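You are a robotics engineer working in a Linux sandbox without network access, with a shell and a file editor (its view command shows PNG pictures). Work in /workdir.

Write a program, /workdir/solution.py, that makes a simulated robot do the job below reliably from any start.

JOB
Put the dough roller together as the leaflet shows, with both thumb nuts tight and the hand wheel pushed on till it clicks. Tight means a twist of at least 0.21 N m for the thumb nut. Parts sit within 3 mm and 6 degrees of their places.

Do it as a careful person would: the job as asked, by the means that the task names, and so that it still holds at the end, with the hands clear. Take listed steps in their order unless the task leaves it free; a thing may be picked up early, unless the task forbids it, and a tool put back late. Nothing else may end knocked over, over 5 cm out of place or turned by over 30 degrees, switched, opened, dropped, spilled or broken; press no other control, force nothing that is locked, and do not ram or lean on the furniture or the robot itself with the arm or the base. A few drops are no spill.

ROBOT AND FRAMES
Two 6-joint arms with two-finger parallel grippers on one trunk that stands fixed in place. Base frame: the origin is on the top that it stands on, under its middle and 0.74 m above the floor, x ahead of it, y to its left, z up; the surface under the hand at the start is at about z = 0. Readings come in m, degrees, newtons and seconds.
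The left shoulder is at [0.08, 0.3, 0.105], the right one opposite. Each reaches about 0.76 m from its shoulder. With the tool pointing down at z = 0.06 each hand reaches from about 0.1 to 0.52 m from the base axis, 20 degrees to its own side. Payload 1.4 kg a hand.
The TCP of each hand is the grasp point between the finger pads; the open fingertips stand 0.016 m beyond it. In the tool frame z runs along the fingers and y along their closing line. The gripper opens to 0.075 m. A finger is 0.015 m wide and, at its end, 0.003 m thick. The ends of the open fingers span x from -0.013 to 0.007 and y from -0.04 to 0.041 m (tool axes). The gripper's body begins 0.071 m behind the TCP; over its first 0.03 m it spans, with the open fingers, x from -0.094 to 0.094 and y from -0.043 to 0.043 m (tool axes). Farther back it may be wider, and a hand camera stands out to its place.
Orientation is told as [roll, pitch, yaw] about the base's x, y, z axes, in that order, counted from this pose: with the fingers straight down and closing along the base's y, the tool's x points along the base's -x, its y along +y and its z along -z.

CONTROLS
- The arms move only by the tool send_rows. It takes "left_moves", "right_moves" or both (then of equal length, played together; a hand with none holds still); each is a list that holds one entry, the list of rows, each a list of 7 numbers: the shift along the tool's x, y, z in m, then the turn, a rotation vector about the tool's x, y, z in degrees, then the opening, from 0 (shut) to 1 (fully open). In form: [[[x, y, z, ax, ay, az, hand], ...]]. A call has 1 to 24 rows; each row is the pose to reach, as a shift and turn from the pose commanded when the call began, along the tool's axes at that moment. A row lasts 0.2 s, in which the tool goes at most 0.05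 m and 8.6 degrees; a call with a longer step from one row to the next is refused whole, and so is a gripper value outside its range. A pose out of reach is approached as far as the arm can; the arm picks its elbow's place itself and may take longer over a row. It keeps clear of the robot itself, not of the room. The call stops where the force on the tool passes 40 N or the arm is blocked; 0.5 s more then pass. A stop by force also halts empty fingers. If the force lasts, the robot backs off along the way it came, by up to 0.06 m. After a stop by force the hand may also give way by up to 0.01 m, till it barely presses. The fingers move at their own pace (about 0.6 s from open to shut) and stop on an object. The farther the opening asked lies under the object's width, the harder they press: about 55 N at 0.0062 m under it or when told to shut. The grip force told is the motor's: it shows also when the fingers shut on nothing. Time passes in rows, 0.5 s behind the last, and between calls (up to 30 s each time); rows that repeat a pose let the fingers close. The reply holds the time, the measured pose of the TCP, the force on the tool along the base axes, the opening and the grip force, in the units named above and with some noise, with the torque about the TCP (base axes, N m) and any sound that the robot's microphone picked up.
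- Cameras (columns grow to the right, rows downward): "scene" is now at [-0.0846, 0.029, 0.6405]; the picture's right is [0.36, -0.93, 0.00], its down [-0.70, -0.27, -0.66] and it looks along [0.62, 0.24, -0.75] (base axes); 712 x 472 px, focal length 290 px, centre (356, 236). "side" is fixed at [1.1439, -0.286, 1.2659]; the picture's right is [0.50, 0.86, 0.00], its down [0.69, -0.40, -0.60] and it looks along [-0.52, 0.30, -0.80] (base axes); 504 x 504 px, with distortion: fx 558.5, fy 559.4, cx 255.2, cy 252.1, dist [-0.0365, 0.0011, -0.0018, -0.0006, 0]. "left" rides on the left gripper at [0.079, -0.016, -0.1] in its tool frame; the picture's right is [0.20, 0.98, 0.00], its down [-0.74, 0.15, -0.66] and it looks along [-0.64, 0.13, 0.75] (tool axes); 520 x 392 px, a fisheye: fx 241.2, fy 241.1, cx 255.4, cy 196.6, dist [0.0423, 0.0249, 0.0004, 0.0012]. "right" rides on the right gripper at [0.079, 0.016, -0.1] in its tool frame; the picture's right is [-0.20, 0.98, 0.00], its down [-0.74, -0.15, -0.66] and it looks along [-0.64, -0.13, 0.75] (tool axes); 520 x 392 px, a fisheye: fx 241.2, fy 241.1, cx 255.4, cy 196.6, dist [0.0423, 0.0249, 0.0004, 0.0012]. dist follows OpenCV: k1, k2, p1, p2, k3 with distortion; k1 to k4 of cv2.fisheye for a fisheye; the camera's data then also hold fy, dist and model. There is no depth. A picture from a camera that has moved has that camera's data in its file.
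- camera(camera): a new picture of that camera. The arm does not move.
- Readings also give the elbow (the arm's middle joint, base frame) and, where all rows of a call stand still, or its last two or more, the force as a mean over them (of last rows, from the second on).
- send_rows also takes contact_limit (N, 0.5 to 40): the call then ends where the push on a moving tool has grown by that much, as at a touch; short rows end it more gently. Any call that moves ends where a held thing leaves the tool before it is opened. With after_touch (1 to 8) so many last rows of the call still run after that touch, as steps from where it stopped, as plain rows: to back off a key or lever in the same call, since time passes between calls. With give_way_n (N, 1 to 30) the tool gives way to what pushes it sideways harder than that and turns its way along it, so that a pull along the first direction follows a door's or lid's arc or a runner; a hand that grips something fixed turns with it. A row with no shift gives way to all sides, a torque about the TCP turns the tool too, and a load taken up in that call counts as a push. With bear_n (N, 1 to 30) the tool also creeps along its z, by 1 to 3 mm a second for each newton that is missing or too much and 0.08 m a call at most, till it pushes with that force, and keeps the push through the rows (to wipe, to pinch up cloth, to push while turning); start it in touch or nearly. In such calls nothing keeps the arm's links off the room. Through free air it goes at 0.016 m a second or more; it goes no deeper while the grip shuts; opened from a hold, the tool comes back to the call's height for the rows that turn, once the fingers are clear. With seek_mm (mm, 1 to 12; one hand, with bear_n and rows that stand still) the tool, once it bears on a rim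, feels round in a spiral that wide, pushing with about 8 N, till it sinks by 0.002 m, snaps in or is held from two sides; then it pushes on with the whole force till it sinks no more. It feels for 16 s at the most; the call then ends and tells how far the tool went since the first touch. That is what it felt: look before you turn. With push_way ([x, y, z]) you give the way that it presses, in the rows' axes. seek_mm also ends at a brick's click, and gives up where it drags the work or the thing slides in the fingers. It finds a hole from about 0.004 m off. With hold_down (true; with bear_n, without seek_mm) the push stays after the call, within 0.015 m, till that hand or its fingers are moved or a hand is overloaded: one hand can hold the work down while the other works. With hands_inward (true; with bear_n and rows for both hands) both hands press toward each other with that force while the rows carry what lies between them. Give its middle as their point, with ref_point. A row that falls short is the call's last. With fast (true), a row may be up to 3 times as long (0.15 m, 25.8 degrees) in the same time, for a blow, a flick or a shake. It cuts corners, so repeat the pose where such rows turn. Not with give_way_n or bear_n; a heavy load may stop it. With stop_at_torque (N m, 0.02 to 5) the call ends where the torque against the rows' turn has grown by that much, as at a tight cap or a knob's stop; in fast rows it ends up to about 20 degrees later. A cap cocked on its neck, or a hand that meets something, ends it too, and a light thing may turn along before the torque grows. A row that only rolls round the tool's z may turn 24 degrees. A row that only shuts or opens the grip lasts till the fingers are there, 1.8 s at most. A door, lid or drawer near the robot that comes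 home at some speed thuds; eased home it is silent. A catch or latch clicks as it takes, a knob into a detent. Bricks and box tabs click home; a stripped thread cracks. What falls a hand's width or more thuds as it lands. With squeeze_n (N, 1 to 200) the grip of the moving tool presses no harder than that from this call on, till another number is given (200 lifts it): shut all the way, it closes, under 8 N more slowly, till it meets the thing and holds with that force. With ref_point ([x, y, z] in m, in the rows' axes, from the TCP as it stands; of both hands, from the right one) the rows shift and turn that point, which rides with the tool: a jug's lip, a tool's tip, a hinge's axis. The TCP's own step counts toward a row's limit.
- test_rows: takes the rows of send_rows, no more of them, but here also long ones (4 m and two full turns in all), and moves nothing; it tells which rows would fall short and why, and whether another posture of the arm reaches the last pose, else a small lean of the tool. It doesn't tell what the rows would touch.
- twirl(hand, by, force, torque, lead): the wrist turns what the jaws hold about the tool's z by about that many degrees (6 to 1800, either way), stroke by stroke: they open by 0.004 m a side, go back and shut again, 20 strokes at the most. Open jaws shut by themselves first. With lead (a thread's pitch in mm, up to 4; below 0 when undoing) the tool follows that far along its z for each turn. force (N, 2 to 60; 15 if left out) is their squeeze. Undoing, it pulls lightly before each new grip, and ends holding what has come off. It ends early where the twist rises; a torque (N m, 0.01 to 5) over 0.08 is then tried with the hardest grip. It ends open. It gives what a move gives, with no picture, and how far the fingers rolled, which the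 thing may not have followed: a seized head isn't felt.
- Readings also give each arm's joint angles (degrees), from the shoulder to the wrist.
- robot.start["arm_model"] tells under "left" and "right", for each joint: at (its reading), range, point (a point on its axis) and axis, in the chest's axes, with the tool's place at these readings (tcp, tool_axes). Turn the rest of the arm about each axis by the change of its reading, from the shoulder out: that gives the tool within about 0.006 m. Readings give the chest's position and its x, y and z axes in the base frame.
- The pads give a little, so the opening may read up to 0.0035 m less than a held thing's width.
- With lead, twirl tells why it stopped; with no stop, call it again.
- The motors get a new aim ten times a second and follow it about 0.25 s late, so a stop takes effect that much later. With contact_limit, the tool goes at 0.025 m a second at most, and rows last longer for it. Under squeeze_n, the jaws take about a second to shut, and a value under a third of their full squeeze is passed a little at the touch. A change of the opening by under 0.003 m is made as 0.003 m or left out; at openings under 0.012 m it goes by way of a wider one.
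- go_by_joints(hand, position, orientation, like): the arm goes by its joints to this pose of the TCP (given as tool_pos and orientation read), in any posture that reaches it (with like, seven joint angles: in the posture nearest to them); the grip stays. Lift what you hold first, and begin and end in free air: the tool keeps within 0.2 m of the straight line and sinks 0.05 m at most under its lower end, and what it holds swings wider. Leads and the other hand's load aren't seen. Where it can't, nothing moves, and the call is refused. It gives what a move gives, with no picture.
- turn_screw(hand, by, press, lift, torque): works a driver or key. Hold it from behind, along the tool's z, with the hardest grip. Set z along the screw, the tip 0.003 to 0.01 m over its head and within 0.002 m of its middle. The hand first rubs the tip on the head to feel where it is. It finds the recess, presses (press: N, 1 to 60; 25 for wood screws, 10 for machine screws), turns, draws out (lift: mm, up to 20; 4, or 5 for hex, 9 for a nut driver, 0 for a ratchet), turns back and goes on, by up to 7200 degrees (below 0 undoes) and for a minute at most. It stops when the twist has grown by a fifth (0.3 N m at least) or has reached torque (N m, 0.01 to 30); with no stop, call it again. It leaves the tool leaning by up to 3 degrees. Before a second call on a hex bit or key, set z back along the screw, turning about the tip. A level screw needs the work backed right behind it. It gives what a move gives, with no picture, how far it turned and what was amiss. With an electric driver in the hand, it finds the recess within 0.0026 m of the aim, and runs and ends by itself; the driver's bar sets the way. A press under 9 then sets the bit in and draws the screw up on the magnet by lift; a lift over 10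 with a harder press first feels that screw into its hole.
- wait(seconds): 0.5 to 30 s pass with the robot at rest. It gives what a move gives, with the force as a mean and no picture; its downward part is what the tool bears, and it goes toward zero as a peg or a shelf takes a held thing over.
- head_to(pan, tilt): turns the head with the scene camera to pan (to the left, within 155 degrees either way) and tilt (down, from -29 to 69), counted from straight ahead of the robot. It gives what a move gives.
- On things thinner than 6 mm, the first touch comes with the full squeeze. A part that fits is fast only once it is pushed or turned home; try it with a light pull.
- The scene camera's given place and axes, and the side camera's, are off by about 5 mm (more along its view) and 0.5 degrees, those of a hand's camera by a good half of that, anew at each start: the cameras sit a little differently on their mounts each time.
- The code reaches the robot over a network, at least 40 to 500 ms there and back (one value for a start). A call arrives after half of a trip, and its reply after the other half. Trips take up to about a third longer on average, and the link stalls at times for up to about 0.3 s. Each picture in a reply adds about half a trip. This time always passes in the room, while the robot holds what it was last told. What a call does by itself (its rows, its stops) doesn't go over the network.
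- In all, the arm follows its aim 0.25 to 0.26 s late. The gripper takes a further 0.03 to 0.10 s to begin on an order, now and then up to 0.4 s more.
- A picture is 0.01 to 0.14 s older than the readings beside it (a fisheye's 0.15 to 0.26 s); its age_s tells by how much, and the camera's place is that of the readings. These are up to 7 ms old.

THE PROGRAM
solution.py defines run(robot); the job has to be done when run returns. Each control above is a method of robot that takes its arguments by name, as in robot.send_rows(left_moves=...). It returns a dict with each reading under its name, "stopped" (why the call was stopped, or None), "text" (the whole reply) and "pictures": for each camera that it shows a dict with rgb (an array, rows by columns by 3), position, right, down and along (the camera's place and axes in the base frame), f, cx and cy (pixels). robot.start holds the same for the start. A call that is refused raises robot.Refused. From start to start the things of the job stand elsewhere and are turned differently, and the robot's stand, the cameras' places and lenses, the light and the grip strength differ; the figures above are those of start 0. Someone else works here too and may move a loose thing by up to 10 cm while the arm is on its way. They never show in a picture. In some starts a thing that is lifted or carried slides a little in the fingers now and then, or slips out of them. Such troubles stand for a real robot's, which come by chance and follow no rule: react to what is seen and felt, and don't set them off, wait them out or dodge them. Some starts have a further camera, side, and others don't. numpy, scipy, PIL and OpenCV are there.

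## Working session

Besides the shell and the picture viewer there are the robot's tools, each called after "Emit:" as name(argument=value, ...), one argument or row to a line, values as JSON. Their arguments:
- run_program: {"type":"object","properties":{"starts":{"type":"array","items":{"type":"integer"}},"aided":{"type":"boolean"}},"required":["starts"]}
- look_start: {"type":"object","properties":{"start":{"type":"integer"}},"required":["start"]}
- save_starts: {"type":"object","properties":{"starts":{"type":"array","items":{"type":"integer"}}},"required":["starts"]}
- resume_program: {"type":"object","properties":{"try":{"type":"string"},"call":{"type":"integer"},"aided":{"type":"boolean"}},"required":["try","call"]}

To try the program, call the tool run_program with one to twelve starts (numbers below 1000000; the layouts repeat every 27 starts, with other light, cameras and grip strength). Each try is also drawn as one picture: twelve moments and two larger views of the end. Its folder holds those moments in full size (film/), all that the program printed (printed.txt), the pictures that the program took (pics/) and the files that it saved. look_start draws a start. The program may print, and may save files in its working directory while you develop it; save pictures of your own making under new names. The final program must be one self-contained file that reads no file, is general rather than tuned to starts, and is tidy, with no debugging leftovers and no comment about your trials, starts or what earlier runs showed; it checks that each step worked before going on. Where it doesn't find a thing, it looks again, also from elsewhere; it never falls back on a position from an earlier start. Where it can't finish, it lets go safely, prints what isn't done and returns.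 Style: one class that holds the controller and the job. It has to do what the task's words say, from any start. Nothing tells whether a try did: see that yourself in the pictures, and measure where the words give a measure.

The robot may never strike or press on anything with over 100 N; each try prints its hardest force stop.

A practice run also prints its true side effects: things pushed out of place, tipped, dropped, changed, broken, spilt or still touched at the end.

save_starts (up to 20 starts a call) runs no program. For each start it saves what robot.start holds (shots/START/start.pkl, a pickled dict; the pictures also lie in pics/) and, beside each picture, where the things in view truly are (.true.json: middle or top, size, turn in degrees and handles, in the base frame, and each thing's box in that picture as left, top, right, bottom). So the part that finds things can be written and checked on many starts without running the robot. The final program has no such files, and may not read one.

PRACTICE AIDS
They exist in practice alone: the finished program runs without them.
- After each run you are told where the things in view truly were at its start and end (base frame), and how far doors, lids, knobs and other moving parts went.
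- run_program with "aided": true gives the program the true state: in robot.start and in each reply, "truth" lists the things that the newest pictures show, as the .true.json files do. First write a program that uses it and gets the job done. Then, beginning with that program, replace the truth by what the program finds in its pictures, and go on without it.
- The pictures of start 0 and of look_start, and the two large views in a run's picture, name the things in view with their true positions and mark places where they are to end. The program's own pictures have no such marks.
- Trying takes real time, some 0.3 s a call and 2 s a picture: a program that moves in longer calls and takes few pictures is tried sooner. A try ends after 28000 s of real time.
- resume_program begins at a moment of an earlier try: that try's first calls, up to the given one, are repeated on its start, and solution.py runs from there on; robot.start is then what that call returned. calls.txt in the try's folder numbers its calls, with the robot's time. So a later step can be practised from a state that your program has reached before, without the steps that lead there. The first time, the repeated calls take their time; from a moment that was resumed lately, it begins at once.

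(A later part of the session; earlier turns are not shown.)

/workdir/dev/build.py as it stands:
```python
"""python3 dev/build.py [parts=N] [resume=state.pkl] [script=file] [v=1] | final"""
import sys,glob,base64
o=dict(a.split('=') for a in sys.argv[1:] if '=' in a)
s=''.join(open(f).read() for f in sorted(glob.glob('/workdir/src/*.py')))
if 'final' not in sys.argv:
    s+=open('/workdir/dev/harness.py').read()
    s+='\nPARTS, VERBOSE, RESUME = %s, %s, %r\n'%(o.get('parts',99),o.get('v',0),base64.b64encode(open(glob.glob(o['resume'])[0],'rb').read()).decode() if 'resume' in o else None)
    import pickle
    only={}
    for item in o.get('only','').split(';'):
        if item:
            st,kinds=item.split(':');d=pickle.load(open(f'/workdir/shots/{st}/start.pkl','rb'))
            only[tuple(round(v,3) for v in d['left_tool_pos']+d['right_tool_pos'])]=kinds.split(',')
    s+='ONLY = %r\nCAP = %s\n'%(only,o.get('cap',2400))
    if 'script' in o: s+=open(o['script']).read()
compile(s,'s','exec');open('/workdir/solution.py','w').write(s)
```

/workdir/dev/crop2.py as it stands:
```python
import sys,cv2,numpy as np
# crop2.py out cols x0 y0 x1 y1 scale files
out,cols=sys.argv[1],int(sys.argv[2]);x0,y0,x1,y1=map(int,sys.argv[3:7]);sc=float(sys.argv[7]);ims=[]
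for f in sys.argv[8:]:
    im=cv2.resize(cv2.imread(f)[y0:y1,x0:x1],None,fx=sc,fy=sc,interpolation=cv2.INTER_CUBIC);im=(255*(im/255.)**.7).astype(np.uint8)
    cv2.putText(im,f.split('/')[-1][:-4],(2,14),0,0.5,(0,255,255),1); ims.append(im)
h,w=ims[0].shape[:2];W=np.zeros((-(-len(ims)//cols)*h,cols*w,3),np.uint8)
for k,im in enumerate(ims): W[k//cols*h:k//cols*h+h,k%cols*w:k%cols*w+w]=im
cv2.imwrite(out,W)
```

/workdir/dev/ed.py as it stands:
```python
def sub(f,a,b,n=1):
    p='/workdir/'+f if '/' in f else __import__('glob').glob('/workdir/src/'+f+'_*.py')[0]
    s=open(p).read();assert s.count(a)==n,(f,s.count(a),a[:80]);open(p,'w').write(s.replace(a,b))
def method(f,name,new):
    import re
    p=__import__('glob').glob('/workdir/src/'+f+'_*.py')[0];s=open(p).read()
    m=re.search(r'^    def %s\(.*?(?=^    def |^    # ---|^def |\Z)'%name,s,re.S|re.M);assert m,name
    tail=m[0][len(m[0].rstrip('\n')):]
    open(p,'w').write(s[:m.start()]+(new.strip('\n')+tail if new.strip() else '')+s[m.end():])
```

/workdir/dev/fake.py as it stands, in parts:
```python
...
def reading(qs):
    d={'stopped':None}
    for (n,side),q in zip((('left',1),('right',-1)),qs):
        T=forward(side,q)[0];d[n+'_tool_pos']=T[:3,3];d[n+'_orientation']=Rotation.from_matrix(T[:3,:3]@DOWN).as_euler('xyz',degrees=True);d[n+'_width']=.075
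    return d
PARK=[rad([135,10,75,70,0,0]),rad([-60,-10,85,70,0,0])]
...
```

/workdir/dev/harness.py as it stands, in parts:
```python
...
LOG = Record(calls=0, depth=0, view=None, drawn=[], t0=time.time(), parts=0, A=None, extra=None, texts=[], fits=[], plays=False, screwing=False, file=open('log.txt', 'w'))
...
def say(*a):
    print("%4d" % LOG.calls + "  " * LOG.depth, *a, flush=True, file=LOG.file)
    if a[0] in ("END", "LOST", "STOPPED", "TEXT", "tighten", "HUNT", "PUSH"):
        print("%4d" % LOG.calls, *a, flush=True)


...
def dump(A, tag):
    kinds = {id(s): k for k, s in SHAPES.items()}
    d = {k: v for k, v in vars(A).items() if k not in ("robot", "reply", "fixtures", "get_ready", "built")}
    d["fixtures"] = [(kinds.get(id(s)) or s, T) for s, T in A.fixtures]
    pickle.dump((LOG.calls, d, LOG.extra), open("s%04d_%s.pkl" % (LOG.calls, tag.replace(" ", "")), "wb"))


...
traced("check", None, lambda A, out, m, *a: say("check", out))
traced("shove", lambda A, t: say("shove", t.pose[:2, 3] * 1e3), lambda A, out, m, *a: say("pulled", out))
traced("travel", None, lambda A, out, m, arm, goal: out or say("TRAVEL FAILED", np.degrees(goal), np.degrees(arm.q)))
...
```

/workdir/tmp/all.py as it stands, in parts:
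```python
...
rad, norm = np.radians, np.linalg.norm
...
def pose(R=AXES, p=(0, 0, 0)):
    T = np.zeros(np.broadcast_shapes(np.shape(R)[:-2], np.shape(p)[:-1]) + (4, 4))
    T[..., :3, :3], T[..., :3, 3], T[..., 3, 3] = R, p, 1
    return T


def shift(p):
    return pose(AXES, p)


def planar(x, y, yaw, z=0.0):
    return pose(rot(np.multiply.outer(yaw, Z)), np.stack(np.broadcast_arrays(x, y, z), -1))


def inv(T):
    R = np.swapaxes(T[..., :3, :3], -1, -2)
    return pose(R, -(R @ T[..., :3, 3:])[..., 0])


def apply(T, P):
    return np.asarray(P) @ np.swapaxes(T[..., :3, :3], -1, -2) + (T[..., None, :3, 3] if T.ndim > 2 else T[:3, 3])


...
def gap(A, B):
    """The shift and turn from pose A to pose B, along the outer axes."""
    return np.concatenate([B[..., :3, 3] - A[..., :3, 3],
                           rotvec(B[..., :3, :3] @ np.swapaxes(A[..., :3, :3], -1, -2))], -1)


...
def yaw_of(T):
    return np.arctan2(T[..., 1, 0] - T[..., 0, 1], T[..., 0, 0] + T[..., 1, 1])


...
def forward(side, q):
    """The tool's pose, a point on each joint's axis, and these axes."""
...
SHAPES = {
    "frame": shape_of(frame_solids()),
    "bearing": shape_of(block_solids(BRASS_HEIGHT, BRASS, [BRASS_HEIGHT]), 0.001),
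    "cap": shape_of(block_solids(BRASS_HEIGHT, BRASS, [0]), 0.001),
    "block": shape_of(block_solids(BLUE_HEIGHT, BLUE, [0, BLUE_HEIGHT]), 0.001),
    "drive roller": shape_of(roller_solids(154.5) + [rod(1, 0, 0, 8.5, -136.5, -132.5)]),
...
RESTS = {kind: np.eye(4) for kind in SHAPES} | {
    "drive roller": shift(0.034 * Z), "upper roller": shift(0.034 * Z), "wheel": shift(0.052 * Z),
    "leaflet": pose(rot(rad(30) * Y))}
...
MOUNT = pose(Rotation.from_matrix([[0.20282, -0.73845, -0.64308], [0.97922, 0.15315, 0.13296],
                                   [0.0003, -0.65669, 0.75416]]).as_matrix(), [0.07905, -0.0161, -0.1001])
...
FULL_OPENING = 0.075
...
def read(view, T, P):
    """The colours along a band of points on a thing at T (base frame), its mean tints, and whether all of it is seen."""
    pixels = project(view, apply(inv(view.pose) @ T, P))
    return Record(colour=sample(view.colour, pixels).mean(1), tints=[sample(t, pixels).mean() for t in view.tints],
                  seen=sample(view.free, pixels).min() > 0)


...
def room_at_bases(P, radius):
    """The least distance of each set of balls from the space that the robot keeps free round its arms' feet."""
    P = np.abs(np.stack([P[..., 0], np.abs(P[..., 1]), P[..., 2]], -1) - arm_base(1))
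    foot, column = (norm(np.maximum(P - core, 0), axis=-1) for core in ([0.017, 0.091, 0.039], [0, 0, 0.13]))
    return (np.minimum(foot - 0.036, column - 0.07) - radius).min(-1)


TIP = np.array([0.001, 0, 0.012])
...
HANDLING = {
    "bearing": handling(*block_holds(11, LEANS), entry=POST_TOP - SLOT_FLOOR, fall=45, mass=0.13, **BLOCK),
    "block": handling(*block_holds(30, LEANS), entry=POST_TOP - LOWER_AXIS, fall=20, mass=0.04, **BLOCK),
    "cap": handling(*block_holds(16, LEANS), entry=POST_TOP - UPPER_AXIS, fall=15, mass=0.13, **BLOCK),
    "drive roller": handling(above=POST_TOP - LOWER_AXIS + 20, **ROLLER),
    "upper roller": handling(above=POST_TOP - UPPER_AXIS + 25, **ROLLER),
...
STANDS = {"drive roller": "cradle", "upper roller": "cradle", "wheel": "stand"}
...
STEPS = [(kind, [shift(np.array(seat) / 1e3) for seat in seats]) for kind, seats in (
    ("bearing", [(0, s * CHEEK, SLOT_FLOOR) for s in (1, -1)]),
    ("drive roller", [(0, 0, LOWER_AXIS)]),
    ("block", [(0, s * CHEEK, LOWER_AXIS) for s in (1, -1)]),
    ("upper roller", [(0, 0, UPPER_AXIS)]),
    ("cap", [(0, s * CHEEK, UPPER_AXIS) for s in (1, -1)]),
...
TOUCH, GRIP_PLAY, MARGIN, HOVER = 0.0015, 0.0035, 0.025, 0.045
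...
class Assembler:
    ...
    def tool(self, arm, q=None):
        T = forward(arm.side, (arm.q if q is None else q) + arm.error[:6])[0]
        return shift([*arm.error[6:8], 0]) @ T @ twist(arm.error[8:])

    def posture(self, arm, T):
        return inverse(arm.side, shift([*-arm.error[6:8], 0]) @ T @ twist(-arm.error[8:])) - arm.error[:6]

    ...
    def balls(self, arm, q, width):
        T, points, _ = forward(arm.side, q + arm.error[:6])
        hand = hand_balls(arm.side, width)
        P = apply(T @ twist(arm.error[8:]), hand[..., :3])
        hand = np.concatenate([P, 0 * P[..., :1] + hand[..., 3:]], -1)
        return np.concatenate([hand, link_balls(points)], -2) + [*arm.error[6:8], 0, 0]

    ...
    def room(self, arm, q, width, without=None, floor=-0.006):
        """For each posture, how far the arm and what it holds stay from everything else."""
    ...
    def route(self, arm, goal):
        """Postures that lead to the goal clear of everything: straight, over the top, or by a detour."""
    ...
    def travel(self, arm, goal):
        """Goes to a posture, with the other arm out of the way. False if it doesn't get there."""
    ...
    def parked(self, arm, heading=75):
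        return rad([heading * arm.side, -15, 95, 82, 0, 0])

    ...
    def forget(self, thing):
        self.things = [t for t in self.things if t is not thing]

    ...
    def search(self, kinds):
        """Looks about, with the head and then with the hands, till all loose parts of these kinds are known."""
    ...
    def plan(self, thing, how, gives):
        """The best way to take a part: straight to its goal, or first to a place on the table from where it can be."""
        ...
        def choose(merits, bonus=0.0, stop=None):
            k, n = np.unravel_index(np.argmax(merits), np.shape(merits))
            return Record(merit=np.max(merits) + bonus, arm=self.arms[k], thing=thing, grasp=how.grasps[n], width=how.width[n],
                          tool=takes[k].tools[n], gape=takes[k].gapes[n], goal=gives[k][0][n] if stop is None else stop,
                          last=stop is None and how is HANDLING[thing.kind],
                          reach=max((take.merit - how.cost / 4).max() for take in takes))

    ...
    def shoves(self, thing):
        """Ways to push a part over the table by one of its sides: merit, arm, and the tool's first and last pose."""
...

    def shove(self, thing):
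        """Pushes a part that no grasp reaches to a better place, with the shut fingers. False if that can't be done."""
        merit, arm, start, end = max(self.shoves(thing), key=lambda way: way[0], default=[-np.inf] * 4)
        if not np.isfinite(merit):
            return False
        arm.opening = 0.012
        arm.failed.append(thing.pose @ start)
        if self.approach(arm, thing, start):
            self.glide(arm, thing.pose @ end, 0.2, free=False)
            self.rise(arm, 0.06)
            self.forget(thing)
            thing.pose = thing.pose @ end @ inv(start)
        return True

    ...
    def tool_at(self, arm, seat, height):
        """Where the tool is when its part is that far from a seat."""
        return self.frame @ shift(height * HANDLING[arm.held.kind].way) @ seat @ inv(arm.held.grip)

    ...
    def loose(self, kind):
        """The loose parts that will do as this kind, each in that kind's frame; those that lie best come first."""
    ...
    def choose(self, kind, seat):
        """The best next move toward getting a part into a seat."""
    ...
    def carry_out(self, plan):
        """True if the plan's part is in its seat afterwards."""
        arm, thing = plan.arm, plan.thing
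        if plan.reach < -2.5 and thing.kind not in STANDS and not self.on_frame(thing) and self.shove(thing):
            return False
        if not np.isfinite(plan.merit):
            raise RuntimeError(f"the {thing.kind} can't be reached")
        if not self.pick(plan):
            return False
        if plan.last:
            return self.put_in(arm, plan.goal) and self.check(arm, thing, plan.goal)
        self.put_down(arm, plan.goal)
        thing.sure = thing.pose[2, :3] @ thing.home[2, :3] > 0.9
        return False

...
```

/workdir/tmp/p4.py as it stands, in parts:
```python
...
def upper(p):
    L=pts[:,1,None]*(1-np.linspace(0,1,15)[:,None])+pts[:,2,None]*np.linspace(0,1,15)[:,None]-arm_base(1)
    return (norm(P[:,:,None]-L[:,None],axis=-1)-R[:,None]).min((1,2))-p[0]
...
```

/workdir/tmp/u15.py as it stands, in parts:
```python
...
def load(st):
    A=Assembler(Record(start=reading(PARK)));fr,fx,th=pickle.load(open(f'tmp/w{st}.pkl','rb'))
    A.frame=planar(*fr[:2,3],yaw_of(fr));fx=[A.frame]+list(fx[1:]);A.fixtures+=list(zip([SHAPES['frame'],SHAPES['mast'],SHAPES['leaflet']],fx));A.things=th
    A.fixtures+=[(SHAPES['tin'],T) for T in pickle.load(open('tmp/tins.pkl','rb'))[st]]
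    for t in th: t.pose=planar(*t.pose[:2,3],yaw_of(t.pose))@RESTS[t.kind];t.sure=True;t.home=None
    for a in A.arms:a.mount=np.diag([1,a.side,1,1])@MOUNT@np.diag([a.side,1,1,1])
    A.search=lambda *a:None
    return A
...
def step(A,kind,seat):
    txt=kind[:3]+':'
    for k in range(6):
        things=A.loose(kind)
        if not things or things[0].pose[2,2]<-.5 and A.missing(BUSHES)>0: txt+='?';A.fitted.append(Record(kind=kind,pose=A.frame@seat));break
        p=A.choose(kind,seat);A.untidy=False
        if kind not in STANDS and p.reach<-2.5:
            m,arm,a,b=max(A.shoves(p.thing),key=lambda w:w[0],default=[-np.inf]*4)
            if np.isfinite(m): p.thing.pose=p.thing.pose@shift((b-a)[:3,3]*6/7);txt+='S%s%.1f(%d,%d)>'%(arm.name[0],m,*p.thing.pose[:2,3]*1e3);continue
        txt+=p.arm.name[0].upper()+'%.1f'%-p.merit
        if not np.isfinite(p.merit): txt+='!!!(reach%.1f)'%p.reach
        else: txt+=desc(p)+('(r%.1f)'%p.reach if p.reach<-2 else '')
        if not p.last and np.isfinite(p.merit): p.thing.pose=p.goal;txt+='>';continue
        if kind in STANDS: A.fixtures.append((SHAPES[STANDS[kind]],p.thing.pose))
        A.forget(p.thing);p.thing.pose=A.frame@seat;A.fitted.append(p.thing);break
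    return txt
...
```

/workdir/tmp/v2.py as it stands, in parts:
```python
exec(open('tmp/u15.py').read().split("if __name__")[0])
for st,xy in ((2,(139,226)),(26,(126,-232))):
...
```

```bash
cd /workdir && cat > dev/probe3.py <<'E'

_run = run
def run(robot):
    _run(robot)
    if abs(LOG.A.frame[1, 0]) < 0.5: return
    A = LOG.A; rnd = np.random.default_rng(1); out = []; arm = A.arms[0]
    A.travel(arm, A.parked(arm, -20))
    while len(out) < 300:
        q = rad(rnd.uniform([0, -60, 30, -20, -50, -115], [0, 50, 150, 87, 50, 115]))
        qs = q + np.outer(rad(np.arange(-30, -110, -0.5)), np.eye(6)[0])
        b = A.balls(arm, qs - arm.error[:6], 0.05)
        d = (norm(b[..., :2], axis=-1) - b[..., 3]).min(1)
        if d[0] < 0.125 or d.min() > 0.08 or A.room(arm, qs[0], 0.05) < -0.01 or (b[..., 2] - b[..., 3]).min() < 0.0: continue
        k0, k1 = np.argmax(d < 0.115), np.argmax(d < max(0.03, d.min() + 0.001))
        qs = qs[np.linspace(k0, k1, 24).astype(int)]
        steps = gap(np.eye(4), inv(forward(1, arm.aim)[0]) @ forward(1, qs)[0])
        moves = np.column_stack([steps[:, :3], np.degrees(steps[:, 3:]), [0.05 / FULL_OPENING] * len(steps)])
        try: text = robot.test_rows(left_moves=[moves.tolist()])["text"]
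        except robot.Refused as e: text = "refused " + str(e)
        out.append((qs, text))
    pickle.dump(out, open("probe.pkl", "wb"))
E
python3 - <<'E'
exec(open('/workdir/dev/ed.py').read())
sub('h','''    def shove(self, thing):
        """Pushes a part that no grasp reaches to a better place, with the shut fingers. False if that can't be done."""''','''    def shove(self, thing, reach):
        """Pushes a part that is hard to reach to a better place, with the shut fingers. False if that is harder still."""''')
sub('h','''        if not np.isfinite(merit):
            return False
        arm.opening = 0.012''','''        if merit <= reach - 1:
            return False
        arm.opening = 0.012''')
sub('h','self.shove(thing):','self.shove(thing, plan.reach):')
sub('dev/harness.py','lambda A, t: say("shove"','lambda A, t, r: say("shove"')
sub('tmp/u15.py','if np.isfinite(m):','if m>p.reach-1:')
E
python3 dev/build.py parts=0 script=dev/probe3.py
```

```text
(no output)
```

Emit:
run_program(
  starts=[19,3,5,6,9,10,11,12,14,16,17,18],
)

```text
start 19: the program ran to its end; ended at 87 s after 318 calls; force stops 0; side effects: none; picture: runs/029_start19/film.png
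truly, at the start (base frame, m): 
truly, at the end (base frame, m):

start 3: the program ran to its end; ended at 50 s after 17 calls; force stops 0; side effects: none; picture: runs/029_start3/film.png
truly, at the start (base frame, m): 
truly, at the end (base frame, m):

start 5: the program ran to its end; ended at 48 s after 16 calls; force stops 0; side effects: none; picture: runs/029_start5/film.png
truly, at the start (base frame, m): 
truly, at the end (base frame, m):

start 6: the program ran to its end; ended at 73 s after 22 calls; force stops 0; side effects: none; picture: runs/029_start6/film.png
truly, at the start (base frame, m): 
truly, at the end (base frame, m):

start 9: the program ran to its end; ended at 72 s after 22 calls; force stops 0; side effects: none; picture: runs/029_start9/film.png
truly, at the start (base frame, m): 
truly, at the end (base frame, m):

start 10: the program ran to its end; ended at 51 s after 15 calls; force stops 0; side effects: none; picture: runs/029_start10/film.png
truly, at the start (base frame, m): 
truly, at the end (base frame, m):

start 11: the program ran to its end; ended at 51 s after 17 calls; force stops 0; side effects: none; picture: runs/029_start11/film.png
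truly, at the start (base frame, m): 
truly, at the end (base frame, m):

start 12: the program ran to its end; ended at 32 s after 11 calls; force stops 0; side effects: none; picture: runs/029_start12/film.png
truly, at the start (base frame, m): 
truly, at the end (base frame, m):

start 14: the program ran to its end; ended at 47 s after 15 calls; force stops 0; side effects: none; picture: runs/029_start14/film.png
truly, at the start (base frame, m): 
truly, at the end (base frame, m):

start 16: the program ran to its end; ended at 31 s after 11 calls; force stops 0; side effects: none; picture: runs/029_start16/film.png
truly, at the start (base frame, m): 
truly, at the end (base frame, m):

start 17: the program ran to its end; ended at 30 s after 11 calls; force stops 0; side effects: none; picture: runs/029_start17/film.png
truly, at the start (base frame, m): 
truly, at the end (base frame, m):

start 18: the program ran to its end; ended at 35 s after 12 calls; force stops 0; side effects: none; picture: runs/029_start18/film.png
truly, at the start (base frame, m): 
truly, at the end (base frame, m):
```

Emit:
run_program(
  starts=[20,21,22,24],
)

```text
start 20: the program ran to its end; ended at 32 s after 12 calls; force stops 0; side effects: none; picture: runs/030_start20/film.png
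truly, at the start (base frame, m): 
truly, at the end (base frame, m):

start 21: the program ran to its end; ended at 35 s after 12 calls; force stops 0; side effects: none; picture: runs/030_start21/film.png
truly, at the start (base frame, m): 
truly, at the end (base frame, m):

start 22: the program ran to its end; ended at 31 s after 11 calls; force stops 0; side effects: none; picture: runs/030_start22/film.png
truly, at the start (base frame, m): 
truly, at the end (base frame, m):

start 24: the program ran to its end; ended at 38 s after 13 calls; force stops 0; side effects: none; picture: runs/030_start24/film.png
truly, at the start (base frame, m): 
truly, at the end (base frame, m):
```

```bash
cd /workdir; grep -h "missing" runs/0{29,30}_start*/log.txt | sort | uniq -c; python3 - <<'E'
exec(open('dev/fake.py').read())
import re
out=pickle.load(open('runs/029_start19/probe.pkl','rb'))
print(out[0][1][:700]);print(out[1][1][:700])
E
```

```text
      4   11 missing {}
      3   12 missing {}
      1   13 missing {}
      2   15 missing {}
      1   16 missing {}
      3   17 missing {}
      2   22 missing {}
every row is in reach
every row is in reach
```

```bash
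cd /workdir && cat > tmp/v3.py <<'E'
exec(open('dev/fake.py').read())
import re,collections
out=pickle.load(open('runs/029_start19/probe.pkl','rb'));A=Assembler(Record(start=reading(PARK)));arm=A.arms[0]
print(collections.Counter(re.sub(r'[\d.,-]+','',t)[:100] for _,t in out).most_common(5));print([t for _,t in out if 'every' not in t][0][:600])
rows=[]
for qs,t in out:
    b=A.balls(arm,qs,.05);d=norm(b[...,:2],axis=-1)-b[...,3]
    m=re.search(r"row (\d+): the arm would meet the robot's body",t)
    k=int(m[1])-1 if m else 23
    if m or 'every' in t:
        j=d[k].argmin();rows.append((bool(m),k,d[k].min()*1e3,j,b[k,j,2]*1e3))
rows=np.array(rows);N=len(b[0])
names=lambda j:'body' if j<66 else 'barrel' if j<68 else 'cam' if j<72 else 'finger' if j<N-18 else 'upper' if j<N-11 else 'fore' if j<N-3 else 'wrist'
for nm in ('body','barrel','cam','finger','upper','fore','wrist'):
    r=rows[[names(j)==nm for j in rows[:,3]]]
    print(nm,'refused',sorted([(int(x[2]),int(x[4])) for x in r if x[0]])[::-1][:40],'\n   free',sorted([(int(x[2]),int(x[4])) for x in r if not x[0]])[:15])
E
python3 tmp/v3.py
```

```text
[('every row is in reach', 251), ('left hand would fall short: row  (row : joint  at its end ( is at the shoulder); short by  m and  de', 17), ('left hand would fall short: row                         (row : joint  at its end ( is at the shoulde', 7), ('left hand would fall short: row  (row : the arm would meet the other arm; short by  m and  degrees; ', 2), ('left hand would fall short: row         (row : joint  at its end ( is at the shoulder); short by  m ', 2)]
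left hand would fall short: row 21 (row 21: the arm would meet the other arm; short by 0.007 m and 263.0 degrees; another posture of the arm reaches the last pose)
body refused [] 
   free [(29, 144), (30, 249), (30, 294), (30, 444), (31, 226), (31, 298), (31, 335), (31, 382), (31, 436), (31, 616), (32, 229), (32, 235), (32, 478), (32, 517), (32, 661)]
barrel refused [] 
   free []
cam refused [(72, 206)] 
   free [(28, 241), (29, 225), (29, 482), (30, 350), (31, 261), (31, 261), (31, 367), (31, 468), (31, 514), (31, 539), (32, 109), (32, 157), (32, 218), (32, 255), (32, 383)]
finger refused [(55, 135)] 
   free [(31, 347), (32, 150), (32, 166), (32, 215), (32, 269), (32, 330), (32, 358), (32, 375), (32, 522), (32, 530), (32, 564), (32, 566), (32, 651), (32, 652), (33, 105)]
upper refused [] 
   free []
fore refused [(95, 275), (76, 278), (66, 240), (33, 254)] 
   free [(31, 369), (32, 276), (32, 307), (32, 309), (32, 311), (32, 379), (33, 259), (33, 283), (33, 292), (33, 298), (33, 307), (33, 310), (33, 311), (33, 319), (33, 320)]
wrist refused [] 
   free [(32, 252), (32, 437), (32, 490), (32, 501), (32, 615), (33, 215), (33, 269), (33, 372), (33, 372), (33, 373), (33, 419), (33, 431), (33, 434), (33, 452), (33, 458)]
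```

```bash
cd /workdir && cat > tmp/v4.py <<'E'
exec(open('dev/fake.py').read())
import re
A=Assembler(Record(start=reading(PARK)))
N=len(A.balls(A.arms[0],PARK[0],.03))
names=lambda j:'body' if j<66 else 'barrel' if j<68 else 'cam' if j<72 else 'finger' if j<N-18 else 'upper' if j<N-11 else 'fore' if j<N-3 else 'wrist'
for f in sorted(glob.glob('runs/02[5-9]_*/log.txt')):
    calls=[int(l.split()[0]) for l in open(f) if "robot's body" in l]
    if not calls: continue
    D=pickle.load(open(f[:-7]+'data.pkl','rb'));seen=[]
    for c in calls:
        r=[r for r in D if r[0]>=c][0];arm=A.arms[r[1]<0];q=r[5]
        if any(np.abs(q-s).max()<.05 for s in seen): continue
        seen.append(q);b=A.balls(arm,q,.03);d=norm(b[:,:2],axis=1)-b[:,3];j=d.argmin();h=b[:N-18]
        print(f[5:16],c,np.degrees(q).round(),'tool',(A.tool(arm,q)[:3,3]*1e3).round(),'mast %.0f'%(d[j]*1e3),names(j),(b[j,:3]*1e3).round(),'base %.0f'%(room_at_bases(h[:,:3],h[:,3])*1e3))
out=pickle.load(open('runs/029_start19/probe.pkl','rb'))
for qs,t in out:
    m=re.search(r"row (\d+): the arm would meet the robot's body",t)
    if m:
        q=qs[int(m[1])-1];arm=A.arms[0];b=A.balls(arm,q,.03);d=norm(b[:,:2],axis=1)-b[:,3];j=d.argmin();h=b[:N-18]
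        print('probe',np.degrees(q).round(),'mast %.0f'%(d[j]*1e3),names(j),(b[j,:3]*1e3).round(),'base %.0f'%(room_at_bases(h[:,:3],h[:,3])*1e3),t[:60])
E
python3 tmp/v4.py; python3 dev/crop2.py tmp/a.png 1 100 0 504 300 2 runs/028_start19/pics/000_side.png || ls runs/028_start19/pics | head -8
```

```text
025_start26 59 [-77.  31.  83.  26. -28.  27.] tool [ 115. -223.   85.] mast 86 fore [118.  44. 312.] base 1
025_start26 76 [ 48.  -1. 128.  80.  -4.  -4.] tool [ 139. -234.   76.] mast 205 fore [ 180. -166.  300.] base 12
025_start26 94 [ 63.  -4. 127.  80.  -5.  -8.] tool [ 128. -215.   83.] mast 150 fore [170. -86. 285.] base 7
025_start26 133 [-75.  39.  68.  43. -39.  44.] tool [ 115. -228.   90.] mast 95 fore [125.  50. 306.] base 5
025_start26 150 [ 63.  -3. 127.  80.  -9. -13.] tool [ 140. -221.   81.] mast 149 fore [170. -84. 280.] base 15Traceback (most recent call last):
  File "/workdir/tmp/v4.py", line 11, in <module>
    r=[r for r in D if r[0]>=c][0];arm=A.arms[r[1]<0];q=r[5]
      ~~~~~~~~~~~~~~~~~~~~~~~~~^^^
IndexError: list index out of range
```

View /workdir/start0/pics/000_side.png

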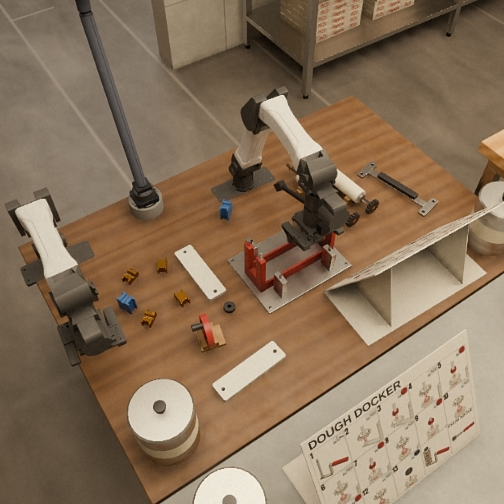

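```bash
cd /workdir && sed -i 's/r=\[r for r in D if r\[0\]>=c\]\[0\]/r=([r for r in D if r[0]>=c]+D[-1:])[0]/' tmp/v4.py && python3 tmp/v4.py | tail -32; python3 -c "
import pickle,glob,json
for f in sorted(glob.glob('runs/029_start19/pics/*scene.json')): print(json.load(open(f))['position'])"
```

```text
025_start26 59 [-77.  31.  83.  26. -28.  27.] tool [ 115. -223.   85.] mast 86 fore [118.  44. 312.] base 1
025_start26 76 [ 48.  -1. 128.  80.  -4.  -4.] tool [ 139. -234.   76.] mast 205 fore [ 180. -166.  300.] base 12
025_start26 94 [ 63.  -4. 127.  80.  -5.  -8.] tool [ 128. -215.   83.] mast 150 fore [170. -86. 285.] base 7
025_start26 133 [-75.  39.  68.  43. -39.  44.] tool [ 115. -228.   90.] mast 95 fore [125.  50. 306.] base 5
025_start26 150 [ 63.  -3. 127.  80.  -9. -13.] tool [ 140. -221.   81.] mast 149 fore [170. -84. 280.] base 15
027_start19 24 [-118.   -9.  130.   67.   48.  -90.] tool [55. 89. 76.] mast 46 body [ 25.  55. 188.] base 67
027_start19 29 [-68. -35. 139.  65.  48. -43.] tool [204. 217. 110.] mast 166 wrist [110. 175. 247.] base -9
027_start19 37 [ -3. -66. 140.  75.   6.  32.] tool [150. 335. 116.] mast 259 upper [ -0. 304. 141.] base -27
027_start19 84 [-117.   -8.  124.   81.   22.  -82.] tool [ 13. 157.  80.] mast 62 body [ 19.  65. 161.] base 14
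027_start19 93 [-117.  -10.  115.   87.   23.  -81.] tool [  4. 135. 123.] mast 49 body [ 12.  52. 213.] base 60
027_start2/ 112 [-25. -17. 140.  71. -22.  53.] tool [138. 231.  47.] mast 215 finger [158. 162. 124.] base -3
027_start25 467 [-73.  52.  58.  47. -44.  63.] tool [ 137. -246.   30.] mast 106 fore [138.  49. 265.] base 1
028_start19 36 [-116.   -6.  135.   63.   35.   68.] tool [104.  94.  81.] mast 65 body [  9.  79. 119.] base 41
028_start19 88 [-115.  -27.  130.   83.   14.  -52.] tool [ 24. 207. 102.] mast 106 body [  9. 111. 178.] base 9
028_start19 104 [-119.   -4.  122.   74.    2.   -3.] tool [-15. 163.  81.] mast 58 body [-28.  56. 141.] base 30
028_start19 152 [-122.  -18.  108.   66.    5.   -3.] tool [-56.  90. 178.] mast 53 body [-50.  30. 285.] base 73
probe [ -79.   47.   62.   75.   40. -110.] mast 76 fore [114.  20. 278.] base -19 left hand would fall short: row 13, 14, 15, 16, 17, 18, 19, 
probe [-60.  -3. 141.  64. -38. -65.] mast 73 cam [ 25.  89. 207.] base 7 left hand would fall short: row 10, 11, 12, 13, 14, 15, 16, 
probe [-81.  28. 109. -16.  -2. -72.] mast 66 fore [106.   9. 241.] base -30 left hand would fall short: row 16, 17, 18, 19, 20, 21, 22, 
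probe [-75.  30.  98.   6. -45.  12.] mast 96 fore [133.  27. 275.] base -26 left hand would fall short: row 8, 9, 10, 11, 12, 13, 14, 15
probe [-91. -16. 130.  65. -18. 111.] mast 63 body [ 26.  63. 154.] base 67 left hand would fall short: row 21 (row 21: the arm would me
probe [-88.  17. 115.   7.  21. -54.] mast 34 fore [ 73.  13. 254.] base 1 left hand would fall short: row 24 (row 24: the arm would me
[-0.0974, 0.0042, 0.6203]
[-0.0993, -0.0426, 0.6318]
[-0.0884, 0.0192, 0.6318]
[-0.0993, 0.0425, 0.6318]
```

```bash
cd /workdir && cat > tmp/u15.py <<'E'
exec(open('dev/fake.py').read())
def load(st):
    A=Assembler(Record(start=reading(PARK)));f=sorted(glob.glob(sorted(glob.glob(f'runs/02[789]_start{st}')+glob.glob(f'runs/030_start{st}'))[-1]+'/s0*bearing.pkl'))[0]
    n,S,_=pickle.load(open(f,'rb'));A.frame=S['frame'];A.fixtures=[(SHAPES[s],T) for s,T in S['fixtures']];A.things=S['things']
    for t in A.things: t.pose=planar(*t.pose[:2,3],yaw_of(t.pose))@RESTS[t.kind];t.sure=True;t.home=None
    for a in A.arms:a.mount=np.diag([1,a.side,1,1])@MOUNT@np.diag([a.side,1,1,1])
    A.search=lambda *a:None
    return A
def desc(p):
    z=p.grasp[:3,2];sk=np.degrees(norm(gap(p.grasp,p.tool)[3:]));y=apply(p.grasp,TIP)[1]*1e3
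    return ('k%d'%sk if sk>1 else '')+('y%d'%round(y) if abs(y)>5 else '')
def go(A,arm,T):
    goal=A.posture(arm,T);path=A.route(arm,goal);q=np.vstack([np.linspace(a,b,30) for a,b in zip([arm.q]+path,path)]);r=A.room(arm,q,arm.opening);arm.q=goal
    return '[ROUTE %.0f]'%(r.min()*1e3) if r.min()<min(.008,r[0]-.004,r[-1]-.004) else ''
def step(A,kind,seat):
    txt=kind[:3]+':'
    for k in range(6):
        things=A.loose(kind)
        if not things: txt+='?';A.fitted.append(Record(kind=kind,pose=A.frame@seat));break
        p=A.choose(kind,seat);A.untidy=False;arm=p.arm;how=HANDLING[kind]
        if kind not in STANDS and p.reach<-2.5:
            m,arm2,a,b=max(A.shoves(p.thing),key=lambda w:w[0],default=[-np.inf]*4)
            if m>p.reach-1: p.thing.pose=p.thing.pose@shift((b-a)[:3,3]*6/7);txt+='S%s%.1f(%d,%d)>'%(arm2.name[0],m,*p.thing.pose[:2,3]*1e3);continue
        txt+=p.arm.name[0].upper()+'%.1f'%-p.merit+('T' if p.thing.pose[2,2]<.8 else '')
        if not np.isfinite(p.merit): txt+='!!!(reach%.1f)'%p.reach
        else:
            txt+=desc(p)+('(r%.1f)'%p.reach if p.reach<-2 else '');arm.opening=p.gape
            txt+=go(A,arm,shift(HOVER*Z)@p.thing.pose@p.tool);arm.held=p.thing;p.thing.grip=inv(p.grasp);arm.opening=0
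            txt+=go(A,arm,A.tool_at(arm,p.goal,how.above) if p.last else shift(.03*Z)@p.goal@p.grasp);arm.held=None
        if not p.last and np.isfinite(p.merit): p.thing.pose=p.goal;txt+='>';continue
        if kind in STANDS: A.fixtures.append((SHAPES[STANDS[kind]],p.thing.pose))
        A.forget(p.thing);p.thing.pose=A.frame@seat;A.fitted.append(p.thing);break
    return txt
if __name__=='__main__':
  for st in map(int,sys.argv[1:]):
    A=load(st);t0=time.time();out=[step(A,kind,seat) for kind,seats in STEPS for seat in seats]
    print(st,'%.0fs'%(time.time()-t0),' '.join(out),flush=True)
E
export OMP_NUM_THREADS=1 OPENBLAS_NUM_THREADS=1; (timeout 550 python3 tmp/u15.py $(seq 0 13) > tmp/o1.txt 2>&1 &  timeout 550 python3 tmp/u15.py $(seq 14 26) > tmp/o2.txt 2>&1; wait; cat tmp/o1.txt tmp/o2.txt)
```

```text
0 49s bea:L0.7 bea:L0.8 dri:L0.2 blo:R2.1[ROUTE 5]>L0.6 blo:L1.9>L0.4 upp:L0.1 cap:L2.6 cap:L0.4 bri:L4.6>L3.0y55 nut:L0.0 nut:R1.5>L0.0 pla:L1.5 pla:L4.3k14y45>L0.5 whe:L1.1
1 39s bea:L0.7[ROUTE 5] bea:R1.3 dri:L0.2 blo:L0.6 blo:R1.9 upp:L0.1 cap:L3.7 cap:L0.9 bri:L2.9y25 nut:L0.0 nut:L0.0 pla:L2.1 pla:L5.2k14y70(r-2.6)>L0.5 whe:R1.1
2 39s bea:L0.7 bea:R3.5 dri:L0.2 blo:L0.6 blo:R1.5 upp:L0.1 cap:L2.5 cap:R1.6 bri:L1.2y25 nut:L0.0 nut:L0.1 pla:L1.4y-20 pla:R2.8y20>L0.5 whe:L1.1
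3 31s bea:L0.7 bea:R1.7 dri:L0.9 blo:L0.6 blo:L1.2 upp:L0.1 cap:L2.7 cap:L0.5 bri:L2.0y25 nut:L0.0 nut:L0.0 pla:L1.7 pla:R2.1>L0.5 whe:Linf!!!(reach-inf)
4 33s bea:L0.7 bea:L0.9 dri:L0.2 blo:L0.6 blo:R1.0 upp:L0.1 cap:L2.8 cap:L0.9 bri:L0.6y-25 nut:L0.1 nut:R1.9>L0.0 pla:L1.6 pla:L2.0y45 whe:R1.1
5 31s bea:L0.7 bea:R1.9 dri:L0.2 blo:L1.0 blo:R1.5 upp:L0.1 cap:L2.5 cap:L0.4 bri:L1.6y25 nut:L0.0 nut:L0.5 pla:L0.9 pla:L1.1 whe:L1.1
6 37s bea:L0.7 bea:R2.6k14 dri:L0.2 blo:R2.1>L0.6 blo:R2.7>L0.5 upp:L0.1 cap:L3.3 cap:R0.7 bri:L2.3y25 nut:L0.4 nut:R0.3 pla:L3.4y20 pla:R2.3y20 whe:R1.1
7 36s bea:L0.8 bea:L0.9 dri:L0.2 blo:L1.0 blo:L1.6 upp:L0.1 cap:L4.1 cap:R0.6 bri:L2.8>L1.3y25 nut:L0.0 nut:R0.1 pla:R5.2[ROUTE 4] pla:R3.9k7y-45>L0.5 whe:R1.1
8 30s bea:L0.8 bea:R0.9 dri:L0.2 blo:L0.6 blo:R2.1>R0.6 upp:L0.2 cap:R4.4>L2.9 cap:R0.6 bri:L2.0y-25 nut:L0.0 nut:R0.1 pla:R6.3y20 pla:R2.0y-20 whe:R1.1
9 42s bea:L0.7 bea:R2.2k14 dri:L0.4 blo:R2.1>L0.6 blo:R0.8 upp:L0.1 cap:L3.3 cap:R0.8[ROUTE 6] bri:L1.5y25 nut:R1.5>L0.0 nut:R1.5>L0.0 pla:L2.8y-20[ROUTE 1] pla:R2.1[ROUTE 8] whe:R1.1
10 33s bea:L0.7 bea:R4.5k24(r-3.2) dri:L0.4 blo:L0.8 blo:R0.8 upp:L0.2 cap:L2.9 cap:R0.8 bri:L1.6y25 nut:R1.5>L0.0 nut:Linf!!!(reach-inf) pla:L2.2y20 pla:R1.9 whe:R1.1
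11 38s bea:L1.3 bea:R2.3>L0.8 dri:L0.2 blo:L0.6 blo:R1.9 upp:L0.0 cap:L2.5 cap:L0.4[ROUTE 6] bri:L0.9y25 nut:L0.0 nut:L0.0 pla:L1.3 pla:L2.2y-20 whe:L1.1
12 38s bea:L0.7 bea:L0.9 dri:L0.2 blo:R2.1>L0.6 blo:R1.7 upp:L0.1 cap:L3.7 cap:R1.8 bri:L1.7y25 nut:L0.0 nut:L0.0 pla:L1.3 pla:R2.3y-20>L0.5 whe:L1.1
13 38s bea:L0.8 bea:R0.9 dri:L0.2 blo:L0.8 blo:R0.6[ROUTE 5] upp:L0.3 cap:L2.9 cap:R2.1>L0.6 bri:L4.0>R2.3 nut:L0.6 nut:R0.1 pla:R4.5y20 pla:R3.6k15y-20>L0.5 whe:R1.1
14 32s bea:L0.7 bea:R1.9 dri:L0.2 blo:L0.6 blo:L0.3 upp:L0.1 cap:L2.5 cap:L0.4 bri:L1.7y-25 nut:L0.0 nut:L0.3 pla:L1.1 pla:L1.2 whe:L1.1
15 35s bea:L0.8 bea:L0.8 dri:L0.2 blo:L0.6 blo:R1.9>L0.4 upp:L0.2 cap:L2.9 cap:L0.5 bri:L5.2k15y55 nut:L0.3 nut:L0.4 pla:Linf!!!(reach-0.0) pla:R2.6y-20>L0.5 whe:R1.7
16 46s bea:R2.3>L0.8 bea:R2.5>L0.9 dri:L0.2 blo:L0.6 blo:R0.6 upp:L0.1 cap:L3.6 cap:R2.1>L0.6 bri:L2.8>L1.2y25 nut:R1.5>L0.0 nut:R0.1 pla:L4.7 pla:R2.0 whe:R1.1
17 34s bea:L0.8 bea:R2.0 dri:L0.5 blo:R2.1>L0.6 blo:L1.9k14 upp:L0.1 cap:L2.8 cap:R2.0>R0.5 bri:L2.0y25 nut:L0.0 nut:R0.1 pla:R4.8k14y20 pla:R1.0 whe:R1.1
18 32s bea:L0.9 bea:R1.0 dri:L0.2 blo:L0.6 blo:L0.7[ROUTE 5] upp:L0.1 cap:L3.9 cap:R0.9 bri:L2.2y25 nut:L0.0 nut:R1.5 pla:L2.9y20 pla:R3.3y-45>L0.5 whe:R1.1[ROUTE 1]
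19 38s bea:L2.9[ROUTE -9][ROUTE -34]>L0.8 bea:Sl-3.4(11,150)>L3.5k24[ROUTE 4][ROUTE -12] dri:L1.4 blo:R2.3>L0.7[ROUTE 6] blo:R3.0y-9>L0.3[ROUTE 6] upp:L0.9 cap:L3.2 cap:R4.0k15y9(r-2.0)>L0.4 bri:Sl-10.3(695,555)>Linf!!!(reach-inf) nut:L0.4 nut:Sr-2.4(67,-143)>L0.6 pla:R2.0y20 pla:L0.5 whe:Linf!!!(reach-3.1)
20 35s bea:L0.8 bea:R0.9 dri:L0.2 blo:L0.6 blo:R0.6[ROUTE 6] upp:L0.2 cap:L3.0 cap:R2.1[ROUTE 6]>L0.6 bri:L3.5>L1.9y25 nut:L0.0 nut:R0.3 pla:R3.6y-20 pla:R1.1 whe:R1.1
21 36s bea:L0.7 bea:L0.8 dri:L0.2 blo:L0.6 blo:R2.0>L0.5 upp:L0.1 cap:L2.6 cap:L0.5 bri:L0.7y-25 nut:L0.4 nut:R1.5>L0.0 pla:L2.5y20 pla:R2.5y-20 whe:R1.1
22 35s bea:L0.7 bea:R0.9 dri:L0.4 blo:L0.8 blo:R0.6 upp:L0.1 cap:L3.5 cap:R2.0>L0.5 bri:L1.6y25 nut:R1.5>L0.0 nut:R0.1 pla:L1.9y-20 pla:R1.8 whe:R1.1
23 37s bea:L0.7 bea:L1.2 dri:L0.2 blo:L0.8 blo:L2.5k29 upp:L0.2 cap:L2.6 cap:L0.4 bri:L4.6y-25 nut:L0.0 nut:R1.5>L0.0 pla:L2.8y20 pla:R2.1>L0.5 whe:L1.1
24 45s bea:L0.7 bea:L0.8 dri:L0.2 blo:R2.1>L0.6[ROUTE 5] blo:L2.7 upp:L0.1 cap:L2.5 cap:R1.9[ROUTE 3]>L0.4 bri:L2.6k15y25 nut:L0.0 nut:L0.6 pla:L1.1 pla:R2.4y20>L0.5 whe:R1.1[ROUTE 7]
25 39s bea:R2.3>L0.7 bea:R2.2 dri:L0.2 blo:L0.6 blo:R1.1[ROUTE 3] upp:L0.1 cap:L3.7 cap:R0.6 bri:L2.3y-25 nut:L0.1 nut:L0.4 pla:L2.6y20 pla:Sr-4.0(606,-62)>L3.5y20[ROUTE 6]>L0.5 whe:R1.1
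26 47s bea:R2.2>L0.7 bea:Sr-8.2(140,-288)>Sr-4.7(152,-347)>R3.5k29(r-2.1) dri:L0.2 blo:L0.6 blo:R1.6 upp:L0.1 cap:L3.1 cap:R0.6 bri:L1.7y-25 nut:L0.0 nut:R0.2 pla:R3.2>L1.6 pla:R2.4y-45>L0.5 whe:R1.6
```

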